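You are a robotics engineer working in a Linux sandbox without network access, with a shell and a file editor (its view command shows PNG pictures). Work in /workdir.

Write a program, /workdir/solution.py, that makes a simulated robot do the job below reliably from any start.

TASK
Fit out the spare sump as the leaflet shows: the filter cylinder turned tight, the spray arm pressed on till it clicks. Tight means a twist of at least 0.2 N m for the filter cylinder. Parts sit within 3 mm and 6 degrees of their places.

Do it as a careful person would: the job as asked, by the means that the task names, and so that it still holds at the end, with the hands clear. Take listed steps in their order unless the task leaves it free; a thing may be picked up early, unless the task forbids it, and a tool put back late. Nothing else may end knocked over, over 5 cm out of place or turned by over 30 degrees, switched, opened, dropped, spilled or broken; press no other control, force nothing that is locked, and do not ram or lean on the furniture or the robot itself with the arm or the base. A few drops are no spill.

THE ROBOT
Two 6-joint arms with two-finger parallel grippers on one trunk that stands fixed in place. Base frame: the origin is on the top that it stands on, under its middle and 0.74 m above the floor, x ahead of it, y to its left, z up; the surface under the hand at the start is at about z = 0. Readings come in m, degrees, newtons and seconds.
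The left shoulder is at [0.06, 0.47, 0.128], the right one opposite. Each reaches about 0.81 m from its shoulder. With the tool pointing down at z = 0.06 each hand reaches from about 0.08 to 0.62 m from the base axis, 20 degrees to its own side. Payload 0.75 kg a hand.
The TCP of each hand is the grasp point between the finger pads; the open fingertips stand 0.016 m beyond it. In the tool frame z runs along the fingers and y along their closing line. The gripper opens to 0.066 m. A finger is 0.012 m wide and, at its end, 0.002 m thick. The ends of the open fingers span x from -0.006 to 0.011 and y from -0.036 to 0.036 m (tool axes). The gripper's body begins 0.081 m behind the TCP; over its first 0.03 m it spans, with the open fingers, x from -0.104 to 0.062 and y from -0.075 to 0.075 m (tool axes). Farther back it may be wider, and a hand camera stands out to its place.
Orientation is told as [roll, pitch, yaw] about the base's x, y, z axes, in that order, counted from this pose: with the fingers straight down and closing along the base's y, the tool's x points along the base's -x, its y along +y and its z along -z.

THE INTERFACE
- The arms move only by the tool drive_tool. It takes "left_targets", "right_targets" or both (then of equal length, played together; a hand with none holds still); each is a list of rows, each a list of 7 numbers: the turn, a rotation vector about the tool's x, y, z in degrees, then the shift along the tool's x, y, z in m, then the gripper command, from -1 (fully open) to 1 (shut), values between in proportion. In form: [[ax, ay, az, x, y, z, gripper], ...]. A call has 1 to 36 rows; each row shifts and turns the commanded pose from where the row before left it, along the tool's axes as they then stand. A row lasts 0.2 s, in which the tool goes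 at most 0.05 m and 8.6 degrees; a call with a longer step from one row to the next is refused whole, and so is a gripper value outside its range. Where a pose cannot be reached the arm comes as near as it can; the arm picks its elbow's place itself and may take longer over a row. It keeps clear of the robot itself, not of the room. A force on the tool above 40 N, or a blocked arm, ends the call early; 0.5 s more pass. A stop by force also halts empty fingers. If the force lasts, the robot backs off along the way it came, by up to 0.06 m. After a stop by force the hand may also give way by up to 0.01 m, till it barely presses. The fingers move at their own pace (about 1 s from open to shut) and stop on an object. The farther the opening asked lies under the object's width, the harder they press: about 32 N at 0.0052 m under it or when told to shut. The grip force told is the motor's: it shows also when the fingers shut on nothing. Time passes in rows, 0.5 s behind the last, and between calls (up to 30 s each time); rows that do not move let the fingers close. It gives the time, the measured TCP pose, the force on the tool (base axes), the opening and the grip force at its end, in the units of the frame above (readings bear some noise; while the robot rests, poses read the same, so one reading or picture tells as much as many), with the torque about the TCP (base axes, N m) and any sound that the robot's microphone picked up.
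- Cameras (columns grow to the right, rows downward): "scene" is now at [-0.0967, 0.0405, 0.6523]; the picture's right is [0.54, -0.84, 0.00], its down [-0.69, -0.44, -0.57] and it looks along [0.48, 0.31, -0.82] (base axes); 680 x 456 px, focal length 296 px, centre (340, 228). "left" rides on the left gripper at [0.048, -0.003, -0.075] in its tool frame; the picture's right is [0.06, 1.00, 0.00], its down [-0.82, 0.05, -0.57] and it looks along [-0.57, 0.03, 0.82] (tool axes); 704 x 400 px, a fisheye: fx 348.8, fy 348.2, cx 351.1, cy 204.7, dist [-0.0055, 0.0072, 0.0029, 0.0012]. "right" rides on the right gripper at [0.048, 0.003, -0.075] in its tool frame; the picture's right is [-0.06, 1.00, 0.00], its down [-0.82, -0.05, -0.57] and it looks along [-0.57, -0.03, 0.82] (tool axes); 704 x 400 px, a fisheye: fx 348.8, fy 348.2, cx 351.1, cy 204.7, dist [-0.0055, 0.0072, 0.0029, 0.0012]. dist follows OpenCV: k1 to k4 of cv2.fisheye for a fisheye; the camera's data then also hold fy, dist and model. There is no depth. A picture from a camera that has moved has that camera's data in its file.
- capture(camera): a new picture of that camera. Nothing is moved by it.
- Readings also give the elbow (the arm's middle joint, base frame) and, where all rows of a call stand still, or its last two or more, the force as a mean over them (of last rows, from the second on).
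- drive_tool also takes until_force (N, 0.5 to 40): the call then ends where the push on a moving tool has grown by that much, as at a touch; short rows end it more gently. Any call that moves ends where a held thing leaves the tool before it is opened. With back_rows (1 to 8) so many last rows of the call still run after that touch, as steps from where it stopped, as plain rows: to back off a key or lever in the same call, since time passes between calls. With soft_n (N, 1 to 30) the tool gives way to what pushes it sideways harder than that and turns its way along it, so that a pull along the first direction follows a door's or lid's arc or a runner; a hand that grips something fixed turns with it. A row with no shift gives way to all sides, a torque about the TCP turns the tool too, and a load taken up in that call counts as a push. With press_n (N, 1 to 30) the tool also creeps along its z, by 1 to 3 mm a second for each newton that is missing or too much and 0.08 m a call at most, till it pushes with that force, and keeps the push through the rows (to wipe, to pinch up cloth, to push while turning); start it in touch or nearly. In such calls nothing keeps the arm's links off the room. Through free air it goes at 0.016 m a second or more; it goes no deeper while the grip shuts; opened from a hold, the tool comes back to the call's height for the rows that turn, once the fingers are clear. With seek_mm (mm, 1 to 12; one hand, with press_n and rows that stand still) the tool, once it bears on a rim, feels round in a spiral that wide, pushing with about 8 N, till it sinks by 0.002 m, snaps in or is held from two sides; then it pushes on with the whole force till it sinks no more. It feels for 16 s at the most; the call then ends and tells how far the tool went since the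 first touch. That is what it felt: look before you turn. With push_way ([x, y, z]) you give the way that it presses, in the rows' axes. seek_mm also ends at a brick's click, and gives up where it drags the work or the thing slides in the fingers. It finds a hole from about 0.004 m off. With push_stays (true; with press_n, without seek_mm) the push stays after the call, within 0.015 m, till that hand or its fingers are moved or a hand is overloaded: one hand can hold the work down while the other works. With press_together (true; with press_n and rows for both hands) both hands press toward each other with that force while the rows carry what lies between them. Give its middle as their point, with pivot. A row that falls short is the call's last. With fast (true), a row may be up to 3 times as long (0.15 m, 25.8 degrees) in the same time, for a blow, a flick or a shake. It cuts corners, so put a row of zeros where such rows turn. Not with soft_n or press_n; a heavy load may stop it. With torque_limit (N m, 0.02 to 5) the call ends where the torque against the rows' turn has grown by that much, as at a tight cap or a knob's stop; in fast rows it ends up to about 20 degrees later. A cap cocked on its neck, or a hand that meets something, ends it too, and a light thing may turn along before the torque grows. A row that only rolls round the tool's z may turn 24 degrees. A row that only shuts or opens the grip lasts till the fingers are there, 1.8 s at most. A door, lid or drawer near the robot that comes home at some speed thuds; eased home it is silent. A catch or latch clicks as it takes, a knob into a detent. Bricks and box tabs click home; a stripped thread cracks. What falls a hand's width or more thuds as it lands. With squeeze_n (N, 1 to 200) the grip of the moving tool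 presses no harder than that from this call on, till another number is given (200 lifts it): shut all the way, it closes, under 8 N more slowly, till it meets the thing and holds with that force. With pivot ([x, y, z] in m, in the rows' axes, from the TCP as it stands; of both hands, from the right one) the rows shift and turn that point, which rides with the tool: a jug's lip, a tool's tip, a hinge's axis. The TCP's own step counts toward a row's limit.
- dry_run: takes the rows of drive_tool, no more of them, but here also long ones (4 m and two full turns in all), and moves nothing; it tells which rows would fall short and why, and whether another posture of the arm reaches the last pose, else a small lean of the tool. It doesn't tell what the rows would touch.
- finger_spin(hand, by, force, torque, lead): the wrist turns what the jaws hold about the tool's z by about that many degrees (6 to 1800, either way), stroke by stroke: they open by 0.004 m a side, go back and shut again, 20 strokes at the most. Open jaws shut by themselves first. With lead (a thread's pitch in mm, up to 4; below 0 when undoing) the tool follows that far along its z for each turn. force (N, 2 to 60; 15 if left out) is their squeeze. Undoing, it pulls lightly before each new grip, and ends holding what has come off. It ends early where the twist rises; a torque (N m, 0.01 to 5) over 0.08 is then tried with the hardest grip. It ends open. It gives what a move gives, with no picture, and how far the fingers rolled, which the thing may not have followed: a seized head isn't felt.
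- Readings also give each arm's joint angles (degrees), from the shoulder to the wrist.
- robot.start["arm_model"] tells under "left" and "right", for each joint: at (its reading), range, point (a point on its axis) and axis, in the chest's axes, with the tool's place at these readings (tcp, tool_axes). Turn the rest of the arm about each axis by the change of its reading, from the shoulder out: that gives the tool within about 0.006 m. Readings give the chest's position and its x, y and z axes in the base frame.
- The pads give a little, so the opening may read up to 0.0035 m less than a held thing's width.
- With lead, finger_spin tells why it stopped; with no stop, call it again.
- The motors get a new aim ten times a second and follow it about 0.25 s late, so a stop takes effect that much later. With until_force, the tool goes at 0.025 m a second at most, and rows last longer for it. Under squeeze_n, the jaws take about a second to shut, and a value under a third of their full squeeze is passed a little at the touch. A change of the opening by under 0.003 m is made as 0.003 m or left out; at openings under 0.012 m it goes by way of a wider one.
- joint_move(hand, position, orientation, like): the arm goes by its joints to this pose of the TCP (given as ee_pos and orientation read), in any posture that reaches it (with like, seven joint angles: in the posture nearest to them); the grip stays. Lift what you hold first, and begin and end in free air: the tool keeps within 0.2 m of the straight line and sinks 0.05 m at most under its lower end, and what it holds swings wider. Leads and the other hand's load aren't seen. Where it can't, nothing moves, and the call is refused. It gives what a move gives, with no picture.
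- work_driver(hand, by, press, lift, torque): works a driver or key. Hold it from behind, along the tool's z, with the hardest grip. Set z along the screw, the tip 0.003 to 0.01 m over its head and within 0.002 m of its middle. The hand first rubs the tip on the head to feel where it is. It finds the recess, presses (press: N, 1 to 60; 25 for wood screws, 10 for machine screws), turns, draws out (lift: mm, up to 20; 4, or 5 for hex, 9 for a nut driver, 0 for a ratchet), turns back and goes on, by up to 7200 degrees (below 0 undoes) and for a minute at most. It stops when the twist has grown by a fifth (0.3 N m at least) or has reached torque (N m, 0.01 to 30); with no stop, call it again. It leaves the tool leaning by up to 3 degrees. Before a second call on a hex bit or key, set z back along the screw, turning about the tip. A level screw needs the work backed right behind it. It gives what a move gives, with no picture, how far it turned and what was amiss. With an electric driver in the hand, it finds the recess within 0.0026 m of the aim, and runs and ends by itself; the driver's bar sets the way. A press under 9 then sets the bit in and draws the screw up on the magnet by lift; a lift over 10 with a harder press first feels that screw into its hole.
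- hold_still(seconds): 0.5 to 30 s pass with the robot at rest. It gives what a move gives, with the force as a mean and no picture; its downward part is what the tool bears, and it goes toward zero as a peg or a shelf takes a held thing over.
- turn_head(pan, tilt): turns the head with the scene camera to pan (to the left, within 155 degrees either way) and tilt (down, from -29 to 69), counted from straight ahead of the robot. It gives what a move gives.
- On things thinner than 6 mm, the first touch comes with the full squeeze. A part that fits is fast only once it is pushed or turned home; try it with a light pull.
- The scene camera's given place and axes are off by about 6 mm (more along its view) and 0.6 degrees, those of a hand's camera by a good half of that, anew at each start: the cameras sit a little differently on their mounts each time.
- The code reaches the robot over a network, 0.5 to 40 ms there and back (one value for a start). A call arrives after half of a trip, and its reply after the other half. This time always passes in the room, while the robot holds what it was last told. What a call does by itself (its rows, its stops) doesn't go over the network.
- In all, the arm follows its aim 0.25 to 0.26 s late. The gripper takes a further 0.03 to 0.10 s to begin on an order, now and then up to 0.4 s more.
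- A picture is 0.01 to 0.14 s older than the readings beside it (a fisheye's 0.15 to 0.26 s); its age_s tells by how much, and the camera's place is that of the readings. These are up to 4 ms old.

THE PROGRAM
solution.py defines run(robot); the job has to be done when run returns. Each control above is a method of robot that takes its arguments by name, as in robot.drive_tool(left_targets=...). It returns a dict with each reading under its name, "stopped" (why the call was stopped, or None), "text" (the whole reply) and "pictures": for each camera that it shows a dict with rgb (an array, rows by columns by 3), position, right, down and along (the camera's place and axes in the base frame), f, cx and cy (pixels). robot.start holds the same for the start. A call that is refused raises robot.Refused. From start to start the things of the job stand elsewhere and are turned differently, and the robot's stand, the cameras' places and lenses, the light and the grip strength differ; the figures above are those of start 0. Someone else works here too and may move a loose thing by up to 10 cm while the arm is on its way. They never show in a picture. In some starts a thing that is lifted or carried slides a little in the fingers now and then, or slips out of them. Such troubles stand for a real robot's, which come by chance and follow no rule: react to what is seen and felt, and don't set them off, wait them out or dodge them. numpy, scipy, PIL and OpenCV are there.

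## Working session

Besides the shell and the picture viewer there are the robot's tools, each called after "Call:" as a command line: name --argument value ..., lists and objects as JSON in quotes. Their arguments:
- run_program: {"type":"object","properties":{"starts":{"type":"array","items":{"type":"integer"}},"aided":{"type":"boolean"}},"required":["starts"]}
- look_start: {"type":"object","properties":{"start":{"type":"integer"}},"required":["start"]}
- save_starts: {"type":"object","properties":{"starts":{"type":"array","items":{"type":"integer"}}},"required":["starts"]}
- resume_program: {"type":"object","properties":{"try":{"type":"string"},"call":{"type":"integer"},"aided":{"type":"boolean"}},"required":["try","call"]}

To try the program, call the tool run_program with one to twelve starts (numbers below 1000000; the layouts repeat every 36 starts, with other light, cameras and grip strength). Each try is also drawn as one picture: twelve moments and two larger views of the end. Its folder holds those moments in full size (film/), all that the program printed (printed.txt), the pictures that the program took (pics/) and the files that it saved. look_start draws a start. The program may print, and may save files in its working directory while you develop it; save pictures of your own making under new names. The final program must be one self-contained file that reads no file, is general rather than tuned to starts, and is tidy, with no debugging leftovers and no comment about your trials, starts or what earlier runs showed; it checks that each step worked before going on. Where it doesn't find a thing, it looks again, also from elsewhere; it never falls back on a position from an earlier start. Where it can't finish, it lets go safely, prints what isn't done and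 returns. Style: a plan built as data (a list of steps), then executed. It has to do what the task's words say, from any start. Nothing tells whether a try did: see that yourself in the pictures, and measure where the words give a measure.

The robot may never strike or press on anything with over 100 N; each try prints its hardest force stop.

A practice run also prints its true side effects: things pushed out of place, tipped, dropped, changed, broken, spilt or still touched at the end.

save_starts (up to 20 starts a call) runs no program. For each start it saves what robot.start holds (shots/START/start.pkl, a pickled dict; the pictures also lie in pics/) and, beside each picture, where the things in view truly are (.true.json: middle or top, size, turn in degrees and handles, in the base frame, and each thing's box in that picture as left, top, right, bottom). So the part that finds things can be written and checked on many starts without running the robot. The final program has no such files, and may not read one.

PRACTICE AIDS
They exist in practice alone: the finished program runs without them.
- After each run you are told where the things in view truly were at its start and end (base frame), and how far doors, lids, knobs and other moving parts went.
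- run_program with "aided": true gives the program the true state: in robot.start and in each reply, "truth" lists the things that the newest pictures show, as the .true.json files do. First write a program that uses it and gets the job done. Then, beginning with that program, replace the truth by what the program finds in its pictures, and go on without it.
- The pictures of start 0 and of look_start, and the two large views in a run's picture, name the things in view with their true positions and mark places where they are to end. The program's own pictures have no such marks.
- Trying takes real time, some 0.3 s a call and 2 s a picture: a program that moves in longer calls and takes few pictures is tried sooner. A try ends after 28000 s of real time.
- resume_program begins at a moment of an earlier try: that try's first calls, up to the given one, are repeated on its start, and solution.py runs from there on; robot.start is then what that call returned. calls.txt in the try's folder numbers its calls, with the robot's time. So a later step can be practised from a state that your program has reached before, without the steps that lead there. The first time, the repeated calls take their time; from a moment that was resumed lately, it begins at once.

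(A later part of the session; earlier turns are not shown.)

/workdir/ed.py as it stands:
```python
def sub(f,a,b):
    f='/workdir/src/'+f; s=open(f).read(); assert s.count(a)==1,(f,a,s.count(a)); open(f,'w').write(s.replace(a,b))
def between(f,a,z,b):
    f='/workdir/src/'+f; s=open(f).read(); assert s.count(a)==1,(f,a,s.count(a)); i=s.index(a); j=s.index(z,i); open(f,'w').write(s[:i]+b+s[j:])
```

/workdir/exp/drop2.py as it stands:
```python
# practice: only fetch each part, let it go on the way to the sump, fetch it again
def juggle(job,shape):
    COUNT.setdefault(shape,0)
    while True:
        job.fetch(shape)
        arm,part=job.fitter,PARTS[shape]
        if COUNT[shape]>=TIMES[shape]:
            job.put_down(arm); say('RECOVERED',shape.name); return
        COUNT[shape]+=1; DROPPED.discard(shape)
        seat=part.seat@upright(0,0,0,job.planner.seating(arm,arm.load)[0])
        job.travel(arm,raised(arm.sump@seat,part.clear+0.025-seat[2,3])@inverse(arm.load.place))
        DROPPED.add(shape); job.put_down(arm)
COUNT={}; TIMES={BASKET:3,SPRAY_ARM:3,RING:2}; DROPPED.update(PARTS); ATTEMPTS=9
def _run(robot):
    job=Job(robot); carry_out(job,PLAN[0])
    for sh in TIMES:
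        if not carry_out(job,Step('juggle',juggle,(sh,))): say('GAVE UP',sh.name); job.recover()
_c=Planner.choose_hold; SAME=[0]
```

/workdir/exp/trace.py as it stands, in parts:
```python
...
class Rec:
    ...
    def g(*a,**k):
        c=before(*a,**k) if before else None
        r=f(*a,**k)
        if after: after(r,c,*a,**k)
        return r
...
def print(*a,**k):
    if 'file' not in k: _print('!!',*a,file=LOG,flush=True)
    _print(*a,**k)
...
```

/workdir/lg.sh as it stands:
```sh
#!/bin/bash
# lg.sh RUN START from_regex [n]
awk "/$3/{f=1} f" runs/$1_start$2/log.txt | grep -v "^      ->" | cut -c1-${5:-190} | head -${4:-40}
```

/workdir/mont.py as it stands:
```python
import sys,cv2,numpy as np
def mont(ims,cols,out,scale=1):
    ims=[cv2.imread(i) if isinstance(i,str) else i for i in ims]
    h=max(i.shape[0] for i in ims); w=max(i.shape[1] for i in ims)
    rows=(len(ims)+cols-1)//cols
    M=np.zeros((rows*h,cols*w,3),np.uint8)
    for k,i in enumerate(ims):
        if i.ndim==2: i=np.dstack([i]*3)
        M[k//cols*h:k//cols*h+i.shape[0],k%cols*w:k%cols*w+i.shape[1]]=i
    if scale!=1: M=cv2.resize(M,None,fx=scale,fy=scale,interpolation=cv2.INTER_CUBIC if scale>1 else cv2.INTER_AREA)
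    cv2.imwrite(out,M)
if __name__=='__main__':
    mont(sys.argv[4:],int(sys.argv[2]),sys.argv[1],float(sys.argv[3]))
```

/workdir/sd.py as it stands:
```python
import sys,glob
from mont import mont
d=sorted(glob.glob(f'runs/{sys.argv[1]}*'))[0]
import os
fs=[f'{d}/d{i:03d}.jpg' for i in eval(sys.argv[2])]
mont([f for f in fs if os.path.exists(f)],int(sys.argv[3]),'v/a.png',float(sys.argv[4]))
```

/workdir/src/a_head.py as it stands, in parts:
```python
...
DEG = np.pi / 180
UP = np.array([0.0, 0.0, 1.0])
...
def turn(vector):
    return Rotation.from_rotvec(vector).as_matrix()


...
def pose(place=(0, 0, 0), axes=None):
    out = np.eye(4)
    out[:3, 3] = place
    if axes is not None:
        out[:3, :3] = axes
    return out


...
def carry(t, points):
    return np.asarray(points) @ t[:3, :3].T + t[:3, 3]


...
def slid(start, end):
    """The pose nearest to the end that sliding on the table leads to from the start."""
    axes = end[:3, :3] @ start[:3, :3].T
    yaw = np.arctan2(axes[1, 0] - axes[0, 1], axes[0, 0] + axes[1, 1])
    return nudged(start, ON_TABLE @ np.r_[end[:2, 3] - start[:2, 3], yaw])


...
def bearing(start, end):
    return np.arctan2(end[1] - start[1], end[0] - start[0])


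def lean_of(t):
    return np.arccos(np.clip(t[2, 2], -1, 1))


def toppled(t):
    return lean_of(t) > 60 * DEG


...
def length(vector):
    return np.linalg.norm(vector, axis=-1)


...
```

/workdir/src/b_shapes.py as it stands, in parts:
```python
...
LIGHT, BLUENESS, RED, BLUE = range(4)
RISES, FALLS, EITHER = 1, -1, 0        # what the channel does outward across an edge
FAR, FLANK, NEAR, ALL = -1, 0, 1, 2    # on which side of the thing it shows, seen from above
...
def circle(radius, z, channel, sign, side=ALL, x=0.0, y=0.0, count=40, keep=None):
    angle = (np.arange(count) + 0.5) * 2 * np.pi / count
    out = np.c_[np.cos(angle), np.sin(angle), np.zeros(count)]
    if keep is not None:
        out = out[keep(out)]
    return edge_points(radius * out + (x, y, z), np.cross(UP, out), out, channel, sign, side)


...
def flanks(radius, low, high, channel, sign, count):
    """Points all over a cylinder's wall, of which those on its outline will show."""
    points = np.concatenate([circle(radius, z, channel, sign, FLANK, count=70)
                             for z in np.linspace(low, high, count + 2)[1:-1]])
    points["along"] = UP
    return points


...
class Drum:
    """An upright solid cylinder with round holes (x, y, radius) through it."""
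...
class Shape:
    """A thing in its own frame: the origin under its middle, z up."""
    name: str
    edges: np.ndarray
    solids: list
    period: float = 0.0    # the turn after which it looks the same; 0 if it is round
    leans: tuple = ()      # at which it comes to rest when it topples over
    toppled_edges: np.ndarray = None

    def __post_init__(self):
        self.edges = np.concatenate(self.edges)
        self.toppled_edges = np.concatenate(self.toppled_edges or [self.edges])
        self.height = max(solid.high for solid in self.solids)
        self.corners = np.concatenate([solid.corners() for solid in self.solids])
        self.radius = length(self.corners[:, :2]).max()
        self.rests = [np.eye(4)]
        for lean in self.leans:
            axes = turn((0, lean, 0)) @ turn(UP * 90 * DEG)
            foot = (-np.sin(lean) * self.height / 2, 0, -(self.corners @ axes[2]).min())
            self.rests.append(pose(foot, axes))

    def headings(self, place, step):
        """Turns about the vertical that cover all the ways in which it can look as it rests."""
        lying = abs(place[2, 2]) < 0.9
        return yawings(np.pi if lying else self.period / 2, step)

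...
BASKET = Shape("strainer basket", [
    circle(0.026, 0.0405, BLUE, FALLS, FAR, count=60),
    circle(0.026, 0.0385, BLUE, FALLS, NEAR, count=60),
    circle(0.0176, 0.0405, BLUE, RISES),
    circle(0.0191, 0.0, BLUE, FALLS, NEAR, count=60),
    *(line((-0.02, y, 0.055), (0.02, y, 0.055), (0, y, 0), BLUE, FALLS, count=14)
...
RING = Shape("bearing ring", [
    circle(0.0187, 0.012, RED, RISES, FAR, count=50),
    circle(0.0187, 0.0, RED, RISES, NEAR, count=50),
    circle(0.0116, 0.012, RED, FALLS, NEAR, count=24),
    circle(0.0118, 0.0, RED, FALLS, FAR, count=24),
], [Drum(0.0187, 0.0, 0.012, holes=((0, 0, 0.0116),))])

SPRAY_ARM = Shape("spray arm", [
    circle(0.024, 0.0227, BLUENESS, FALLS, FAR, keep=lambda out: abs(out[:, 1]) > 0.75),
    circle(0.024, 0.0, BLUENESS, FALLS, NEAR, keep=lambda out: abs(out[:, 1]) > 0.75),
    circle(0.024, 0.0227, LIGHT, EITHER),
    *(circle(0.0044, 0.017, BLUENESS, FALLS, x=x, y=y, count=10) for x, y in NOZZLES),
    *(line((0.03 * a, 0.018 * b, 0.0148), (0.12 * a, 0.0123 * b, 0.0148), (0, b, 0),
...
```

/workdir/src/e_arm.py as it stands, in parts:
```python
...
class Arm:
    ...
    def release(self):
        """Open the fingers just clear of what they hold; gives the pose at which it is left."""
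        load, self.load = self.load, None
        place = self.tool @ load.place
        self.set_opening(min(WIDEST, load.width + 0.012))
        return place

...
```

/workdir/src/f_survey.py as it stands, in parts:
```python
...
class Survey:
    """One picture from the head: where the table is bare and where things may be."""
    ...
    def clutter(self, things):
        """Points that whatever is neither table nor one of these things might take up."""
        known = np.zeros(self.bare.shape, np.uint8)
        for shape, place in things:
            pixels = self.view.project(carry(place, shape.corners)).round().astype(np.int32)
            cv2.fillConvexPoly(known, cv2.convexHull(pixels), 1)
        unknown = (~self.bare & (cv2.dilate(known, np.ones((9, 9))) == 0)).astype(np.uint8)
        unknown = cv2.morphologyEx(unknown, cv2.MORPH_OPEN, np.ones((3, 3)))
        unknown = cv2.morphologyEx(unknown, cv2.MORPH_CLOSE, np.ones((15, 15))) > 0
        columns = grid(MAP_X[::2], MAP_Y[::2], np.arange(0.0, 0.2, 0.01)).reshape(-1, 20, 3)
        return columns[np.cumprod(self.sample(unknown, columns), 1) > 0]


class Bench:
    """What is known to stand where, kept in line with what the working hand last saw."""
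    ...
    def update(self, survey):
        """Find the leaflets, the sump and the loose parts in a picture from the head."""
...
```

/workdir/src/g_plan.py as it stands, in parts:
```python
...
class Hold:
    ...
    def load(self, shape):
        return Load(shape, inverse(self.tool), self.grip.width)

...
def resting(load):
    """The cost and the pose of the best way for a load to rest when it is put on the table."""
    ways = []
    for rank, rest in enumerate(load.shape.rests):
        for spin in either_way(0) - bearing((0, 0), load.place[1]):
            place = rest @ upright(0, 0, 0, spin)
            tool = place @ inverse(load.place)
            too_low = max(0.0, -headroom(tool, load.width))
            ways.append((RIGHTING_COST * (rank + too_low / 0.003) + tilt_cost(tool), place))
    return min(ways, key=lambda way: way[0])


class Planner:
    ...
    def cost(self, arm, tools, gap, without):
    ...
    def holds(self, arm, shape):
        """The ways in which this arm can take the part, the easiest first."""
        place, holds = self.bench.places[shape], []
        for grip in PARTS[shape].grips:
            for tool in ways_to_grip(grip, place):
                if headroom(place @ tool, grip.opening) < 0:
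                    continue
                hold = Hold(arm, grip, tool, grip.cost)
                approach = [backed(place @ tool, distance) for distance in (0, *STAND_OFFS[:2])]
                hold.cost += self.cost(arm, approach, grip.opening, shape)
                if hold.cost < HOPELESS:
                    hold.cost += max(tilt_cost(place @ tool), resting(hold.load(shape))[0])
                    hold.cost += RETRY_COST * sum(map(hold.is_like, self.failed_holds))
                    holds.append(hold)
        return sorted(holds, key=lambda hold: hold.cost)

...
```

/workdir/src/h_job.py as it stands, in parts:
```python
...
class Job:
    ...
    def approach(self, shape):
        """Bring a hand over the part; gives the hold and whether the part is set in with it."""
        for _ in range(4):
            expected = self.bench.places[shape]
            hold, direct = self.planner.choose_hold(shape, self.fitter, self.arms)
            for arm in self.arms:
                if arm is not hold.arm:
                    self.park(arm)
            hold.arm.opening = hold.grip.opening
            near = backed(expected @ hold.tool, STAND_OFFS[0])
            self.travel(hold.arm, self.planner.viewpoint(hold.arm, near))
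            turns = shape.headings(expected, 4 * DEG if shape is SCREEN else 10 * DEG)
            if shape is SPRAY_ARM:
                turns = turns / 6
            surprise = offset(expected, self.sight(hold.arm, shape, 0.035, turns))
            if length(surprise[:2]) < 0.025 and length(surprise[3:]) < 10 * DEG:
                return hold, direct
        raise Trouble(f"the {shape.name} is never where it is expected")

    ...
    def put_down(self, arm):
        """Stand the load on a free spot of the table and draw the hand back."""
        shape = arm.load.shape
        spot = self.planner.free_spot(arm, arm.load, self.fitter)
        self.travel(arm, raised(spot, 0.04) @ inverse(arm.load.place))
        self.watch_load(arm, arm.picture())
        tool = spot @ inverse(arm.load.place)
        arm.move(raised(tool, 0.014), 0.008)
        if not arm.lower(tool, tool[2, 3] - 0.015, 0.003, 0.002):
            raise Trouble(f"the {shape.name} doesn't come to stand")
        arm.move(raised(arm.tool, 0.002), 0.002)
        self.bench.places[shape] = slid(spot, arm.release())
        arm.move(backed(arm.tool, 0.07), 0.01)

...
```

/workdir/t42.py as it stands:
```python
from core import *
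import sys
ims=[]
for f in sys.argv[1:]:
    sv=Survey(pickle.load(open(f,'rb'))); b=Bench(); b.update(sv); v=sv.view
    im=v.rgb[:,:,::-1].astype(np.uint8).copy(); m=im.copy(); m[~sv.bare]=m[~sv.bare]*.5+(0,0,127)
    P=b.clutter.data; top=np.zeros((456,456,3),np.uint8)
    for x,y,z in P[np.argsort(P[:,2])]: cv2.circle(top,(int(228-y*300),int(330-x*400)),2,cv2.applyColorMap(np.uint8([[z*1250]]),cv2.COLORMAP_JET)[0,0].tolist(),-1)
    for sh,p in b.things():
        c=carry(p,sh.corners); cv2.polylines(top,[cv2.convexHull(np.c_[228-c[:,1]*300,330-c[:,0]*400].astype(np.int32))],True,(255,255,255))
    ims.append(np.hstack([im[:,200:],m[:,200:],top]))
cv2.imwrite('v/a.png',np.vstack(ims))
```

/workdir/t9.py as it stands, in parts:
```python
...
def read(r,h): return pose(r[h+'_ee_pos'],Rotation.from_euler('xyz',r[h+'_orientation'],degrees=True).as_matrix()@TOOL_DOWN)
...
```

View /workdir/v/a.png

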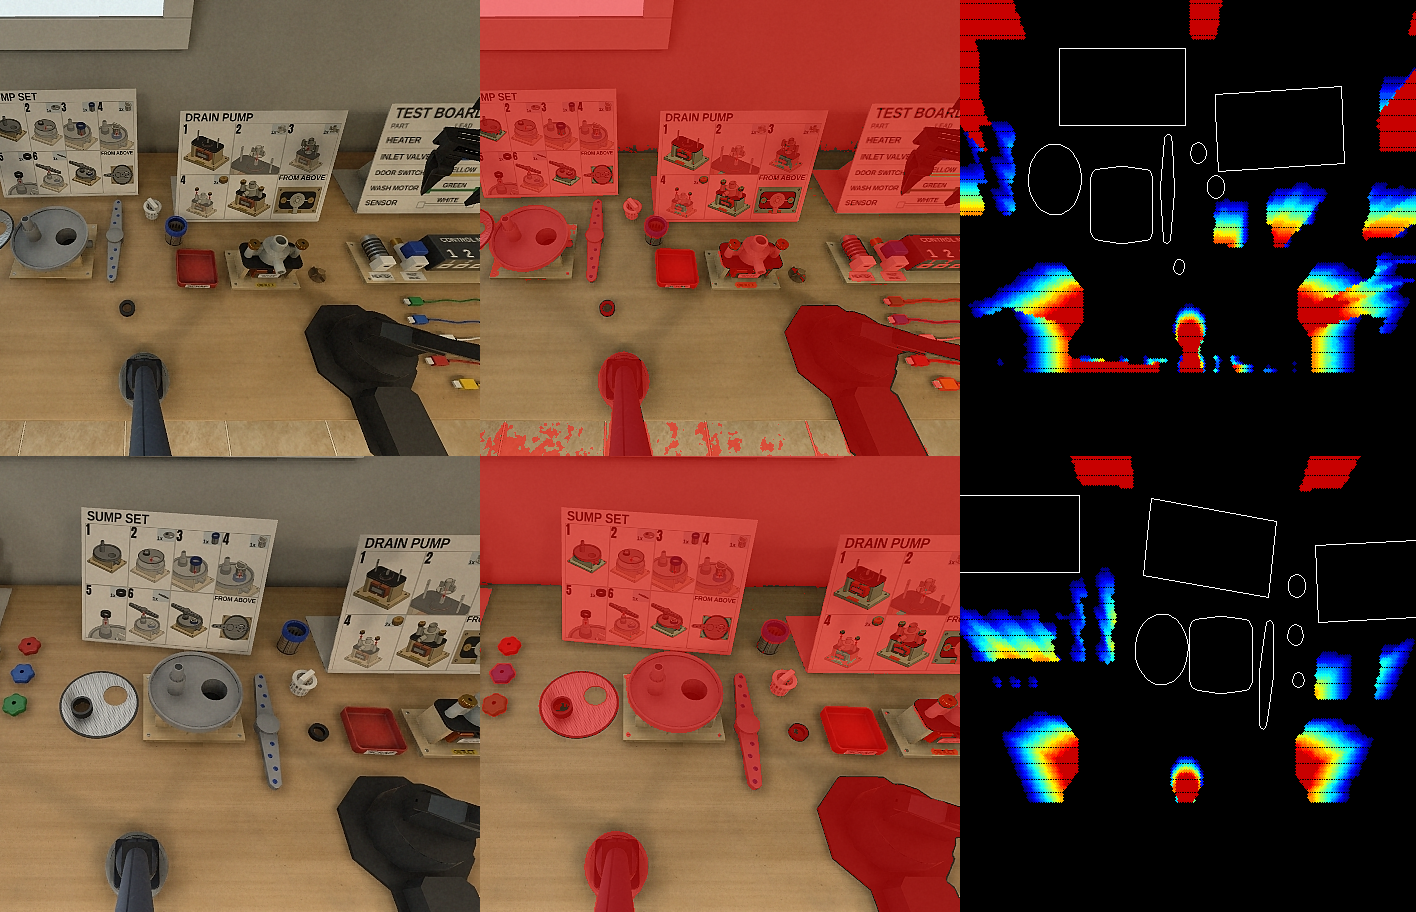

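```bash
cd /workdir && python3 - <<'E'
from ed import *
sub('f_survey.py','np.ones((15, 15))','np.ones((9, 9))')
E
export OMP_NUM_THREADS=1 OPENBLAS_NUM_THREADS=1; timeout 500 python3 -m cProfile -s cumtime t42.py runs/029_start20/scene1.pkl 2>&1 | head -30 | cut -c1-130
```

```text
         5352395 function calls (5337089 primitive calls) in 169.689 seconds

   Ordered by: cumulative time

   ncalls  tottime  percall  cumtime  percall filename:lineno(function)
    405/1    0.037    0.000  169.691  169.691 {built-in method builtins.exec}
        1    0.290    0.290  169.691  169.691 t42.py:1(<module>)
    83947  149.166    0.002  149.166    0.002 {applyColorMap}
        1    0.017    0.017   19.351   19.351 <string>:1057(update)
        7    0.009    0.001   19.251    2.750 <string>:999(find)
      710    0.112    0.000   18.131    0.026 <string>:527(search)
     5050    3.003    0.001   17.662    0.003 <string>:514(scores)
        4    0.009    0.002   15.441    3.860 <string>:968(comb)
     5178    0.521    0.000    6.330    0.001 <string>:490(shown_edges)
    21281    5.163    0.000    5.166    0.000 <string>:463(project)
    53414    1.809    0.000    4.085    0.000 <string>:198(hides)
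    15150    2.047    0.000    2.965    0.000 <string>:521(<genexpr>)
       57    0.004    0.000    1.865    0.033 __init__.py:1(<module>)
   405457    1.459    0.000    1.459    0.000 {method 'reduce' of 'numpy.ufunc' objects}
   161910    0.134    0.000    1.390    0.000 <string>:119(length)
    15839    0.474    0.000    1.350    0.000 <string>:472(index)
   161910    0.546    0.000    1.237    0.000 _linalg.py:2623(norm)
   202148    0.196    0.000    1.114    0.000 fromnumeric.py:2241(clip)
   207239    0.106    0.000    0.934    0.000 fromnumeric.py:51(_wrapfunc)
   127360    0.060    0.000    0.785    0.000 {method 'sum' of 'numpy.ndarray' objects}
   196970    0.080    0.000    0.747    0.000 {method 'clip' of 'numpy.ndarray' objects}
        2    0.000    0.000    0.742    0.371 core.py:1(<module>)
    489/1    0.003    0.000    0.739    0.739 <frozen importlib._bootstrap>:1349(_find_and_load)
    488/1    0.002    0.000    0.739    0.739 <frozen importlib._bootstrap>:1304(_find_and_load_unlocked)
    469/1    0.002    0.000    0.739    0.739 <frozen importlib._bootstrap>:911(_load_unlocked)
```

```bash
cd /workdir && ./lg.sh 029 11 "LANDED strainer" 200 170 | grep -E "HOLD|  d[0-9]|Trouble" | head -24; python3 sd.py 029_start11 "[7,8,9,10,11,12]" 3 0.6
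```

```text
 #38 HOLD strainer basket right direct=False w0.051 z0.0395 yaw126 tilt38 cost8.5 at [ 264.1 -358.1   19.5] z[ 33.3 -45.8] yaw36.0
    d7 #41 r basket 0.39 n37 [-1.3  0.9 -2.  -0.6  0.3  0.6]  T([0.275, -0.377, 0.033], -143.0, 90)
!! Trouble as I try to juggle: the strainer basket isn't where it was.
 #47 HOLD strainer basket right direct=False w0.051 z0.0395 yaw126 tilt38 cost8.5 at [ 264.1 -358.1   19.5] z[ 33.3 -45.8] yaw36.0
    d8 #50 r basket 0.65 n52 [ 3.9 -1.1  0.2 -1.  -1.1 -3.2]  T([0.275, -0.377, 0.033], -143.0, 90)
!! Trouble as I try to juggle: the strainer basket isn't where it was.
 #56 HOLD strainer basket left direct=False w0.051 z0.0395 yaw-178 tilt-20 cost16.1 at [512.9 115.5  19.5] z[56.6  2. ] yaw92.0
    d9 #60 r basket 0.40 n40 [ 2.8  4.  -1.4  1.2 -4.   2.6]  T([0.275, -0.377, 0.033], -143.0, 90)
!! Trouble as I try to juggle: the strainer basket isn't where it was.
 #67 HOLD strainer basket right direct=False w0.051 z0.0395 yaw-98 tilt-38 cost9.2 at [516.6  57.2  19.5] z[ -7.9 -56. ] yaw-8.0
    d10 #70 r basket 0.51 n43 [-1.   0.7  0.6 -3.1  0.4  1.4]  T([0.275, -0.377, 0.033], -143.0, 90)
 #70 HOLD strainer basket left direct=False w0.051 z0.0395 yaw-7 tilt45 cost8.3 at [533.8  -5.2  25.1] z[-56.6   6.5] yaw-94.2
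    d11 #74 r basket 0.62 n60 [-3.2  0.2 19.7 -1.8 -1.2  0.1]  T([0.275, -0.377, 0.033], -143.0, 90)
 #74 HOLD strainer basket right direct=False w0.051 z0.0395 yaw-87 tilt-38 cost13.6 at [481.7  37.4  25.1] z[  3.5 -56.9] yaw5.8
    d12 #78 r basket 0.72 n80 [-2.5 -2.2  4.4  0.4  0.6  0.9]  T([0.275, -0.377, 0.033], -143.0, 90)
 #78 HOLD strainer basket left direct=False w0.051 z0.0395 yaw-5 tilt45 cost8.5 at [535.4  -7.2  25.1] z[-56.8   4.9] yaw-92.6
    d13 #82 r basket 0.57 n59 [ 1.6 -0.4 -1.1  0.9  0.1 -1. ]  T([0.275, -0.377, 0.033], -143.0, 90)
!! Trouble as I try to juggle: the strainer basket is never where it is expected.
 #84 HOLD strainer basket right direct=False w0.051 z0.0395 yaw-86 tilt-30 cost16.4 at [487.6  34.2  25.1] z[  4.2 -56.9] yaw6.6
    d14 #88 r basket 0.44 n42 [ 0.1 -2.6 -0.5 -0.1 -0.2  0.6]  T([0.275, -0.377, 0.033], -143.0, 90)
!! Trouble as I try to juggle: the strainer basket isn't where it was.
 #94 HOLD strainer basket left direct=False w0.051 z0.0395 yaw140 tilt-38 cost6.2 at [303.1   7.9  19.5] z[-43.4  36.4] yaw-130.0
    d15 #98 r basket 0.45 n37 [ 1.4  0.9 -2.9  0.3  0.1  2.6]  T([0.275, -0.377, 0.033], -143.0, 90)
 #98 HOLD strainer basket left direct=False w0.051 z0.0395 yaw152 tilt-38 cost6.3 at [313.9  37.9  19.5] z[-50.1  26.4] yaw-117.8
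```

View /workdir/v/a.png

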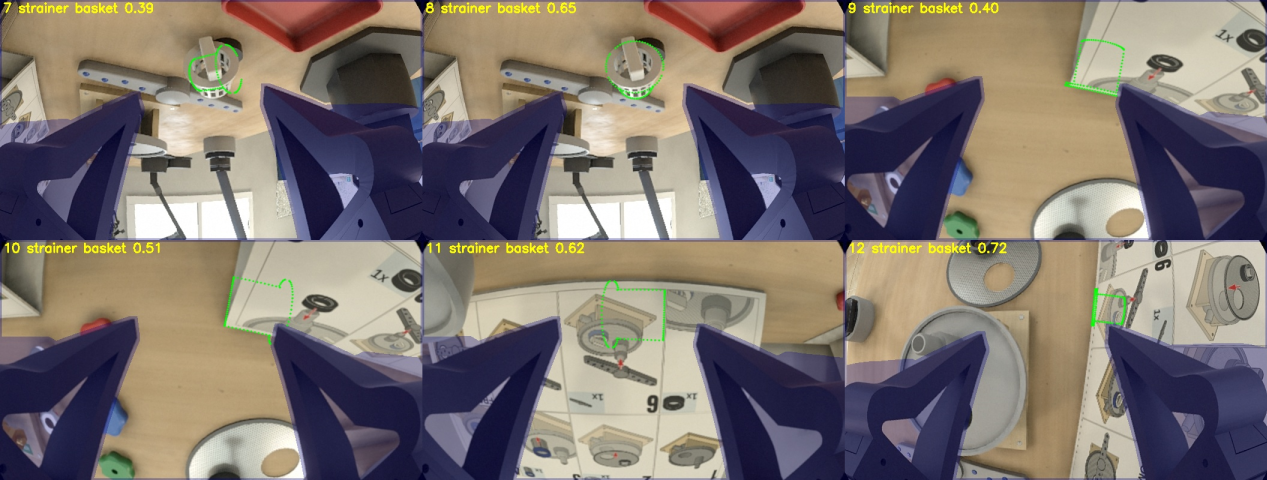

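```bash
cd /workdir && python3 - <<'E'
from ed import *
sub('b_shapes.py','''], [Drum(0.0187, 0.0, 0.012, holes=((0, 0, 0.0116),))])
''','''], [Drum(0.0187, 0.0, 0.012, holes=((0, 0, 0.0116),))], leans=(90 * DEG,), toppled_edges=[
    circle(0.0187, 0.012, RED, RISES, FAR, count=50),
    circle(0.0187, 0.0, RED, RISES, NEAR, count=50),
    flanks(0.0187, 0.0, 0.012, RED, RISES, count=5),
])
''')
sub('g_plan.py','''                hold.cost += self.cost(arm, approach, grip.opening, shape)
''','''                hold.cost += caution * self.cost(arm, approach, grip.opening, shape)
''')
sub('g_plan.py','''        place, holds = self.bench.places[shape], []
''','''        place, holds = self.bench.places[shape], []
        caution = 3 if toppled(place) else 1    # a further move is better than a scrape
''')
E
cat > t43.py <<'E'
from core import *
d='runs/029_start5'; n=0
L=open(d+'/log.txt').read().split('\n')
k=[i for i,l in enumerate(L) if l.startswith('LANDED bearing')][-1]; n=sum('SURVEY' in l for l in L[:k]); sh=RING; true=np.array([.203,.026,.019])
for m in (n,n+1,n+2):
    b=Bench(); sv=Survey(pickle.load(open(f'{d}/scene{m}.pkl','rb'))); got=[]
    ch=b.choose; b.choose=lambda s,f,l: (got.append(f) if s is sh else 0,ch(s,f,l))
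    b.update(sv); p=b.places.get(sh); mid=lambda p: carry(p,UP*sh.height/2)
    print(None if p is None else (round(length(mid(p)-true)*1e3),int(lean_of(p)/DEG)),[[(round(float(sc),2),round(length(mid(p)-true)*1e3),int(lean_of(p)/DEG),int(bearing((0,0),p[:2,2])/DEG)) for p,sc in g[:3]] for g in got],flush=True)
E
export OMP_NUM_THREADS=1 OPENBLAS_NUM_THREADS=1; timeout 550 python3 t43.py
cat > exp/drop3.py <<'E'
TIMES={SPRAY_ARM:0,RING:4,BASKET:2}
E
python3 mk.py z exp/trace.py exp/drop.py exp/drop2.py exp/drop3.py
```

```text
(7, 89) [[(0.61, 483, 0, 0), (0.6, 625, 0, 0), (0.6, 436, 0, 0)], [(0.94, 7, 89, -37), (0.92, 473, 89, -51), (0.89, 426, 89, -24)]]
(5, 89) [[(0.59, 629, 0, 0), (0.57, 603, 0, 0), (0.56, 444, 0, 0)], [(0.94, 5, 89, -51), (0.9, 482, 89, 73), (0.88, 472, 89, -67)]]
(5, 89) [[(0.62, 436, 0, 0), (0.6, 636, 0, 0), (0.6, 677, 0, 0)], [(0.94, 5, 89, -46), (0.91, 473, 89, -49), (0.9, 426, 89, -19)]]
```

Call:
run_program --starts '[1,11,5,8]' --aided true

```text
start 1: the program ran to its end; ended at 598 s after 225 calls; force stops 0; side effects: none; picture: runs/030_start1/film.png
truly, at the start (base frame, m): flat filter screen middle [0.282, 0.163, 0.011], turned 165.0 degrees; bearing ring middle [0.41, -0.323, 0.006], turned 38.0 degrees; strainer basket middle [0.122, -0.317, 0.028], turned 25.0 degrees; short spray arm middle [0.228, -0.214, 0.013], turned -3.0 degrees; filter cylinder middle [0.448, -0.149, 0.034], turned -44.0 degrees; thumb nut middle [0.26, -0.551, 0.124], turned -90.0 degrees; pump housing middle [0.246, -0.605, 0.111], turned -90.0 degrees; chrome cover middle [0.305, 0.407, 0.011], turned 90.0 degrees; thumb nut middle [0.26, -0.659, 0.124], turned -90.0 degrees; chrome cover middle [0.385, 0.41, 0.011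], turned 90.0 degrees; scrap tray middle [0.26, -0.437, 0.013], turned -92.0 degrees; stem cap middle [0.24, 0.565, 0.008], turned 90.0 degrees; green handwheel middle [0.32, 0.322, 0.008], turned -56.0 degrees; chrome cover middle [0.465, 0.407, 0.011], turned 90.0 degrees; blue handwheel middle [0.406, 0.322, 0.008], turned -90.0 degrees; leaflet middle [0.514, -0.605, 0.133], turned -90.0 degrees
truly, at the end (base frame, m): flat filter screen middle [0.282, 0.163, 0.011], turned 165.0 degrees; bearing ring middle [0.439, -0.288, 0.006], turned 88.0 degrees; strainer basket middle [0.166, -0.358, 0.025], turned -152.0 degrees; short spray arm middle [0.199, -0.244, 0.013], turned -21.0 degrees; filter cylinder middle [0.448, -0.149, 0.034], turned -44.0 degrees; thumb nut middle [0.26, -0.551, 0.124], turned -90.0 degrees; pump housing middle [0.246, -0.605, 0.111], turned -90.0 degrees; thumb nut middle [0.26, -0.659, 0.124], turned -90.0 degrees; new impeller middle [0.26, -0.605, 0.099], turned -90.0 degrees; stem cap middle [0.24, 0.565, 0.008], turned 90.0 degrees; scrap tray middle [0.26, -0.437, 0.013], turned -92.0 degrees; chrome cover middle [0.305, 0.407, 0.011], turned 90.0 degrees; chrome cover middle [0.385, 0.41, 0.011], turned 90.0 degrees; leaflet middle [0.514, -0.605, 0.133], turned -90.0 degrees; scaled impeller middle [0.245, -0.75, 0.012], turned -70.0 degrees; green handwheel middle [0.32, 0.322, 0.008], turned -56.0 degrees
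Trouble as I try to juggle: the bearing ring was let go.
Trouble as I try to juggle: the bearing ring was let go.
Trouble as I try to juggle: the bearing ring was let go.
Trouble as I try to juggle: the bearing ring was let go.
Trouble as I try to juggle: the strainer basket was let go.
Trouble as I try to juggle: the strainer basket isn't where it was.
Trouble as I try to juggle: the strainer basket isn't where it was.
Trouble as I try to juggle: the strainer basket isn't where it was.
Trouble as I try to juggle: the strainer basket isn't where it was.
Trouble as I try to juggle: neither hand can get at the strainer basket.
Trouble as I try to juggle: neither hand can get at the strainer basket.
Trouble as I try to juggle: neither hand can get at the strainer basket.
Trouble as I try to juggle: neither hand can get at the strainer basket.

start 11: the program ran to its end; ended at 948 s after 439 calls; force stops 0; side effects: none; picture: runs/030_start11/film.png
truly, at the start (base frame, m): flat filter screen middle [0.33, 0.088, 0.011], turned -62.0 degrees; bearing ring middle [0.258, -0.378, 0.006], turned 155.0 degrees; strainer basket middle [0.373, -0.367, 0.028], turned -52.0 degrees; short spray arm middle [0.271, -0.27, 0.013], turned -4.0 degrees; filter cylinder middle [0.499, -0.37, 0.034], turned -99.0 degrees; stem cap middle [0.24, 0.515, 0.008], turned 90.0 degrees; chrome cover middle [0.305, 0.357, 0.011], turned 90.0 degrees; chrome cover middle [0.385, 0.36, 0.011], turned 90.0 degrees; thumb nut middle [0.26, -0.601, 0.124], turned -90.0 degrees; chrome cover middle [0.465, 0.357, 0.011], turned 90.0 degrees; green handwheel middle [0.32, 0.272, 0.008], turned -56.0 degrees; blue handwheel middle [0.406, 0.272, 0.008], turned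 -90.0 degrees; scrap tray middle [0.26, -0.487, 0.013], turned -92.0 degrees; leaflet middle [0.618, 0.575, 0.133], turned -90.0 degrees; red handwheel middle [0.492, 0.272, 0.008], turned -73.0 degrees; pump housing middle [0.247, -0.655, 0.111], turned -90.0 degrees
truly, at the end (base frame, m): flat filter screen middle [0.33, 0.088, 0.011], turned -62.0 degrees; bearing ring middle [0.405, -0.283, 0.018], turned 120.0 degrees; strainer basket middle [0.394, -0.666, 0.024], turned 167.0 degrees; short spray arm middle [0.186, -0.262, 0.013], turned -20.0 degrees; filter cylinder middle [0.505, -0.37, 0.034], turned -101.0 degrees; thumb nut middle [0.26, -0.709, 0.124], turned -90.0 degrees; leaflet middle [0.514, -0.655, 0.133], turned -90.0 degrees; pump housing middle [0.247, -0.655, 0.111], turned -90.0 degrees; thumb nut middle [0.26, -0.601, 0.124], turned -90.0 degrees; stem cap middle [0.24, 0.515, 0.008], turned 90.0 degrees; chrome cover middle [0.305, 0.357, 0.011], turned 90.0 degrees; chrome cover middle [0.385, 0.36, 0.011], turned 90.0 degrees; scrap tray middle [0.26, -0.487, 0.013], turned -92.0 degrees; chrome cover middle [0.465, 0.357, 0.011], turned 90.0 degrees; leaflet middle [0.618, 0.575, 0.133], turned -90.0 degrees; green handwheel middle [0.32, 0.272, 0.008], turned -56.0 degrees
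Trouble as I try to juggle: the bearing ring was let go.
Trouble as I try to juggle: the bearing ring was let go.
Trouble as I try to juggle: the bearing ring is never where it is expected.
Trouble as I try to juggle: the bearing ring is never where it is expected.
Trouble as I try to juggle: the bearing ring is never where it is expected.
Trouble as I try to juggle: the bearing ring is never where it is expected.
Trouble as I try to juggle: something is in the right hand's way.
Trouble as I try to juggle: the bearing ring is never where it is expected.
Trouble as I try to juggle: the bearing ring is never where it is expected.
Trouble as I try to juggle: the strainer basket was let go.
Trouble as I try to juggle: the strainer basket was let go.
Trouble as I try to juggle: the strainer basket is never where it is expected.
Trouble as I try to juggle: the strainer basket isn't where it was.
Trouble as I try to juggle: the strainer basket isn't where it was.
Trouble as I try to juggle: the strainer basket isn't where it was.
Trouble as I try to juggle: neither hand can get at the strainer basket.
Trouble as I try to juggle: neither hand can get at the strainer basket.
Trouble as I try to juggle: neither hand can get at the strainer basket.

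start 5: the program ran to its end; ended at 637 s after 309 calls; force stops 0; side effects: none; picture: runs/030_start5/film.png
truly, at the start (base frame, m): flat filter screen middle [0.262, 0.464, 0.011], turned -84.0 degrees; bearing ring middle [0.197, -0.03, 0.006], turned -52.0 degrees; strainer basket middle [0.343, -0.022, 0.028], turned 90.0 degrees; short spray arm middle [0.36, 0.077, 0.013], turned -1.0 degrees; filter cylinder middle [0.458, -0.034, 0.034], turned 24.0 degrees; thumb nut middle [0.26, -0.359, 0.124], turned -90.0 degrees; pump housing middle [0.246, -0.305, 0.111], turned -90.0 degrees; thumb nut middle [0.26, -0.251, 0.124], turned -90.0 degrees; scaled impeller middle [0.245, -0.45, 0.012], turned -70.0 degrees; leaflet middle [0.514, -0.305, 0.133], turned -90.0 degrees; leaflet middle [0.611, 0.23, 0.133], turned -90.0 degrees
truly, at the end (base frame, m): flat filter screen middle [0.262, 0.464, 0.011], turned -84.0 degrees; bearing ring middle [0.208, 0.004, 0.019], turned -136.0 degrees; strainer basket middle [0.105, 0.258, 0.028], turned 30.0 degrees; short spray arm middle [0.184, 0.077, 0.013], turned -10.0 degrees; filter cylinder middle [0.457, -0.036, 0.034], turned 23.0 degrees; thumb nut middle [0.26, -0.359, 0.124], turned -90.0 degrees; scaled impeller middle [0.245, -0.45, 0.012], turned -70.0 degrees; pump housing middle [0.246, -0.305, 0.111], turned -90.0 degrees; thumb nut middle [0.26, -0.251, 0.124], turned -90.0 degrees; leaflet middle [0.514, -0.305, 0.133], turned -90.0 degrees; scrap tray middle [0.26, -0.131, 0.013], turned -91.0 degrees
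Trouble as I try to juggle: the bearing ring was let go.
Trouble as I try to juggle: the bearing ring was let go.
Trouble as I try to juggle: something is in the right hand's way.
Trouble as I try to juggle: the bearing ring is never where it is expected.
Trouble as I try to juggle: the bearing ring is never where it is expected.
Trouble as I try to juggle: the bearing ring is never where it is expected.
Trouble as I try to juggle: the bearing ring is never where it is expected.
Trouble as I try to juggle: the bearing ring is never where it is expected.
Trouble as I try to juggle: the bearing ring is never where it is expected.
Trouble as I try to juggle: the strainer basket was let go.
Trouble as I try to juggle: the strainer basket was let go.

start 8: the program ran to its end; ended at 690 s after 331 calls; force stops 0; side effects: sump basket on the floor; picture: runs/030_start8/film.png
truly, at the start (base frame, m): flat filter screen middle [0.169, 0.237, 0.011], turned 34.0 degrees; bearing ring middle [0.467, -0.236, 0.006], turned 26.0 degrees; strainer basket middle [0.207, -0.211, 0.028], turned -44.0 degrees; short spray arm middle [0.177, -0.083, 0.013], turned -3.0 degrees; filter cylinder middle [0.368, -0.175, 0.034], turned -168.0 degrees; chrome cover middle [0.305, 0.507, 0.011], turned 90.0 degrees; green handwheel middle [0.32, 0.422, 0.008], turned -56.0 degrees; chrome cover middle [0.385, 0.51, 0.011], turned 90.0 degrees; thumb nut middle [0.26, -0.451, 0.124], turned -90.0 degrees; blue handwheel middle [0.406, 0.422, 0.008], turned -90.0 degrees; scrap tray middle [0.26, -0.337, 0.013], turned -92.0 degrees; chrome cover middle [0.465, 0.507, 0.011], turned 90.0 degrees; red handwheel middle [0.492, 0.422, 0.008], turned -73.0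 degrees; stem cap middle [0.24, 0.665, 0.008], turned 90.0 degrees; pump housing middle [0.246, -0.505, 0.111], turned -90.0 degrees; thumb nut middle [0.26, -0.559, 0.124], turned -90.0 degrees
truly, at the end (base frame, m): 
Trouble as I try to juggle: the bearing ring was let go.
Trouble as I try to juggle: the bearing ring was let go.
Trouble as I try to juggle: the bearing ring was let go.
Trouble as I try to juggle: the bearing ring was let go.
Trouble as I try to juggle: the strainer basket was let go.
Trouble as I try to juggle: the strainer basket was let go.
Trouble as I try to juggle: the strainer basket slipped out of the fingers.
Trouble as I try to juggle: neither hand can get at the strainer basket.
Trouble as I try to juggle: neither hand can get at the strainer basket.
Trouble as I try to juggle: neither hand can get at the strainer basket.
Trouble as I try to juggle: neither hand can get at the strainer basket.
Trouble as I try to juggle: neither hand can get at the strainer basket.
Trouble as I try to juggle: neither hand can get at the strainer basket.
```

```bash
cd /workdir && for s in 11 5; do echo "--- $s"; awk '/LANDED bearing.*, (89|9[0-9]|8[0-9])\)/{f=1} f' runs/030_start$s/log.txt | grep -E "LANDED|HOLD|  d[0-9]|Trouble|settle| open" | cut -c1-165 | head -14; done; echo; echo --- 1;  ./lg.sh 030 1 "LANDED strainer" 200 165 | grep -E "LANDED|HOLD|  d[0-9]|Trouble" | head -8; echo --- 8; grep -B16 -m1 "slipped out" runs/030_start8/log.txt | grep -v "^      ->" | cut -c1-165
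```

```text
--- 11
LANDED bearing ring (89, [0.34, -0.372, 0.018], 107.0, 90) now 89 found [ 343.1 -370.3   18.6] z[-56.4  -9.9] yaw-80.0
 #89 HOLD bearing ring right direct=False w0.0365 z0.01 yaw10 tilt6 cost12.6 at [ 343.1 -370.3   18.6] z[-56.4  -9.9] yaw-80.0
    d16 #92 ing ring 0.98 n57 [-0.7  1.3 -0.6 -0.   0.  -2.6]  T([0.34, -0.372, 0.018], 107.0, 90)
 #92 HOLD bearing ring right direct=False w0.0365 z0.01 yaw18 tilt6 cost12.7 at [ 328.9 -372.    18.6] z[-54.6 -17.4] yaw-72.3
    d17 #95 ing ring 1.00 n41 [ 0.  -0.1 -0.5 -0.  -0.   9.4]  T([0.34, -0.372, 0.018], 107.0, 90)
    d18 #98 ing ring 0.98 n57 [-0.4  0.2 -0.2 -0.   0.1  0.1]  T([0.34, -0.372, 0.018], 107.0, 90)
    d19 #101 ing ring 1.00 n58 [-0.4  0.2  0.3  0.  -0.   0.1]  T([0.34, -0.372, 0.018], 107.0, 90)
   #102 settle(1) [ 0.6 -0.4  0.1 -0.   0.2  0. ]
   #104 settle(0) [ 0.8 -0.1  0.3  0.3 -0.4  0.1]
   #105 open 0.0 0.0356 F [-0.2  0.6  2.4] [ 0.03 -0.02 -0.03] [ 332.8 -371.6   26.5] z[5.9 1.9] yaw-163.0
    d20 #107 ing ring 0.97 n35 [-0.6  0.3  0.2  0.  -0.  -0.1]  T([0.34, -0.372, 0.018], 107.0, 90)
    d21 #111 ing ring 1.00 n36 [-0.   0.1 -0.   0.1 -0.1 -0.1]  T([0.406, -0.279, 0.06], 120.0, 90)
   #119 open 0.0476 0.0476 F [ 1.9  1.6 -1.8] [ 0.01 -0.04 -0.03] [ 398.4 -283.    26.1] z[5.1 3.1] yaw-150.1
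 #120 HOLD bearing ring right direct=False w0.0365 z0.01 yaw30 tilt-0 cost12.1 at [ 406.6 -279.    18.6] z[-49.6 -28.6] yaw-60.0
--- 5
LANDED bearing ring (89, [0.208, 0.004, 0.019], -136.0, 90) now 89 found [201.2   7.5  18.6] z[ 32.  -47.5] yaw34.0
 #89 HOLD bearing ring right direct=False w0.0365 z0.01 yaw124 tilt0 cost12.0 at [201.2   7.5  18.6] z[ 32.  -47.5] yaw34.0
    d16 #92 ing ring 1.00 n58 [-0.6  1.6  2.5 -0.  -0.4  1.6]  T([0.208, 0.004, 0.019], -136.0, 90)
 #92 HOLD bearing ring right direct=False w0.0365 z0.01 yaw-37 tilt-45 cost12.0 at [212.2  -4.9  18.6] z[ 45.8 -34.4] yaw53.1
    d17 #95 ing ring 1.00 n59 [-4.7  0.8  4.4  0.3  1.   2.5]  T([0.208, 0.004, 0.019], -136.0, 90)
    d18 #98 ing ring 1.00 n60 [ 1.5  0.3  0.7  0.1 -0.  -0. ]  T([0.208, 0.004, 0.019], -136.0, 90)
    d19 #101 ing ring 1.00 n59 [ 0.   0.2  0.5  0.  -0.1  0.1]  T([0.208, 0.004, 0.019], -136.0, 90)
    d20 #104 ing ring 1.00 n58 [ 0.1  0.   0.1  0.   0.  -0. ]  T([0.208, 0.004, 0.019], -136.0, 90)
   #104 settle(0) [ 0.  -0.   0.6  0.1 -0.2  0.2]
!! Trouble as I try to juggle: something is in the right hand's way.
   #111 open 0.066 0.0659 F [-1.3 -1.3 -0.1] [ 0.07 -0.04  0.  ] [224.3  -4.6  28.4] z[-28.   29.2] yaw135.8
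 #112 HOLD bearing ring right direct=False w0.0365 z0.01 yaw135 tilt-0 cost12.1 at [207.6   6.8  18.6] z[ 40.4 -40.6] yaw44.9
    d21 #116 ing ring 1.00 n59 [ 0.4 -0.1  0.1 -0.1 -0.1  0.3]  T([0.208, 0.004, 0.019], -136.0, 90)
 #116 HOLD bearing ring right direct=False w0.0365 z0.01 yaw168 tilt52 cost11.7 at [216.3  -1.4  18.6] z[ 56.  -11.9] yaw78.0

--- 1
LANDED strainer basket (189, [0.166, -0.358, 0.025], -152.0, 81) now 189 found [ 147.8 -334.3   19.5] z[ 37.9 -42.1] yaw42.0
 #189 HOLD strainer basket right direct=False w0.051 z0.0395 yaw132 tilt38 cost13.1 at [ 147.8 -334.3   19.5] z[ 37.9 -42.1] yaw42.0
    d33 #192 r basket 0.42 n36 [ 1.4 -1.1 -2.3 -0.2 -0.4 -4.1]  T([0.166, -0.358, 0.025], -152.0, 81)
!! Trouble as I try to juggle: the strainer basket isn't where it was.
 #198 HOLD strainer basket right direct=False w0.051 z0.0395 yaw90 tilt20 cost53.8 at [ 528.5 -224.3   19.5] z[  0.  -56.6] yaw0.0
    d34 #201 r basket 0.61 n51 [-4.8  5.9 -5.9 -0.1 -0.1 -0.1]  T([0.166, -0.358, 0.025], -152.0, 81)
!! Trouble as I try to juggle: the strainer basket isn't where it was.
 #207 HOLD strainer basket right direct=False w0.051 z0.0395 yaw132 tilt38 cost13.1 at [ 147.8 -334.3   19.5] z[ 37.9 -42.1] yaw42.0
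--- 8
     arrived [ 3.6  0.6  3.2 -0.2  0.2 -0.1] F [0.5 0.9 2.2]
    d48 #310 r basket 0.60 n50 [ 0.8  0.7 -2.9 -0.1  0.4 -0.3] 
    d49 #313 r basket 0.68 n51 [ 0.3 -0.1 -0.6 -0.   0.1  0.4] 
    d50 #316 r basket 0.68 n50 [ 0.3 -0.1 -0.3 -0.   0.1  0.2] 
   #317 settle(1) [ 0.2  0.2 -1.  -0.5 -0.1  0.2]
   #319 settle(0) [ 0.4 -0.6 -0.6  0.1  0.1 -0.1]
   #320 open 0.0 0.0508 F [0.3 0.2 2.8] [0.02 0.02 0.09] [ 90.6 -87.2  28.8] z[31.8 14.8] yaw24.6
    d51 #322 r basket 0.48 n30 [-2.1 -1.   1.9  0.1 -0.1  1.7] 
== #323 231s put_down
 SPOT [100. 100.   0.] z[0. 0.] yaw-149.7
  #323 route right n35 to [101.  99.  84.] worst 0.4
  #324 stopped in row 11 (right hand): the held thing left the tool; the commanded pose is now the measured one ['heard: thud, thud']
!! Trouble as I try to juggle: the strainer basket slipped out of the fingers.
```

```bash
cd /workdir && python3 - <<'E'
from ed import *
between('b_shapes.py','        self.rests = [np.eye(4)]\n','    def headings(','''        self.rests = [np.eye(4), *map(self.leaning, self.leans)]

    def leaning(self, lean):
        """The pose in which it touches the table at this lean, its middle over the origin."""
        axes = turn((0, lean, 0)) @ turn(UP * 90 * DEG)
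        return pose((-np.sin(lean) * self.height / 2, 0, -(self.corners @ axes[2]).min()), axes)

''')
sub('b_shapes.py','''    toppled_edges: np.ndarray = None
''','''    safe_lean: float = 0.0    # from which it drops back onto its foot
    toppled_edges: np.ndarray = None
''')
sub('b_shapes.py','''], [Drum(0.0187, 0.0, 0.012, holes=((0, 0, 0.0116),))], leans=(90 * DEG,), toppled_edges=[
''','''], [
    Drum(0.0187, 0.0, 0.012, holes=((0, 0, 0.0116),)),
], leans=(90 * DEG,), safe_lean=40 * DEG, toppled_edges=[
''')
sub('g_plan.py','''    ways = []
    for rank, rest in enumerate(load.shape.rests):
''','''    shape, ways = load.shape, []
    for rank, rest in (*enumerate(shape.rests), (0.2, shape.leaning(shape.safe_lean))):
''')
sub('h_job.py','''        self.bench.places[shape] = slid(spot, arm.release())
''','''        self.bench.places[shape] = slid(spot if toppled(spot) else np.eye(4), arm.release())
''')
sub('h_job.py','''        for _ in range(4):
            expected = self''','''        for seen_before in range(4):
            expected = self''')
sub('h_job.py','''            if shape is SPRAY_ARM:
                turns = turns / 6
''','''            if seen_before or shape is SPRAY_ARM:
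                turns = turns / 6
''')
from mont import mont
mont(['runs/030_start1/d033.jpg','runs/029_start8/d015.jpg','runs/029_start8/d021.jpg','runs/029_start8/d016.jpg','runs/029_start8/d022.jpg','runs/030_start8/d051.jpg'],2,'v/a.png',0.9)
E
```

```text
(no output)
```

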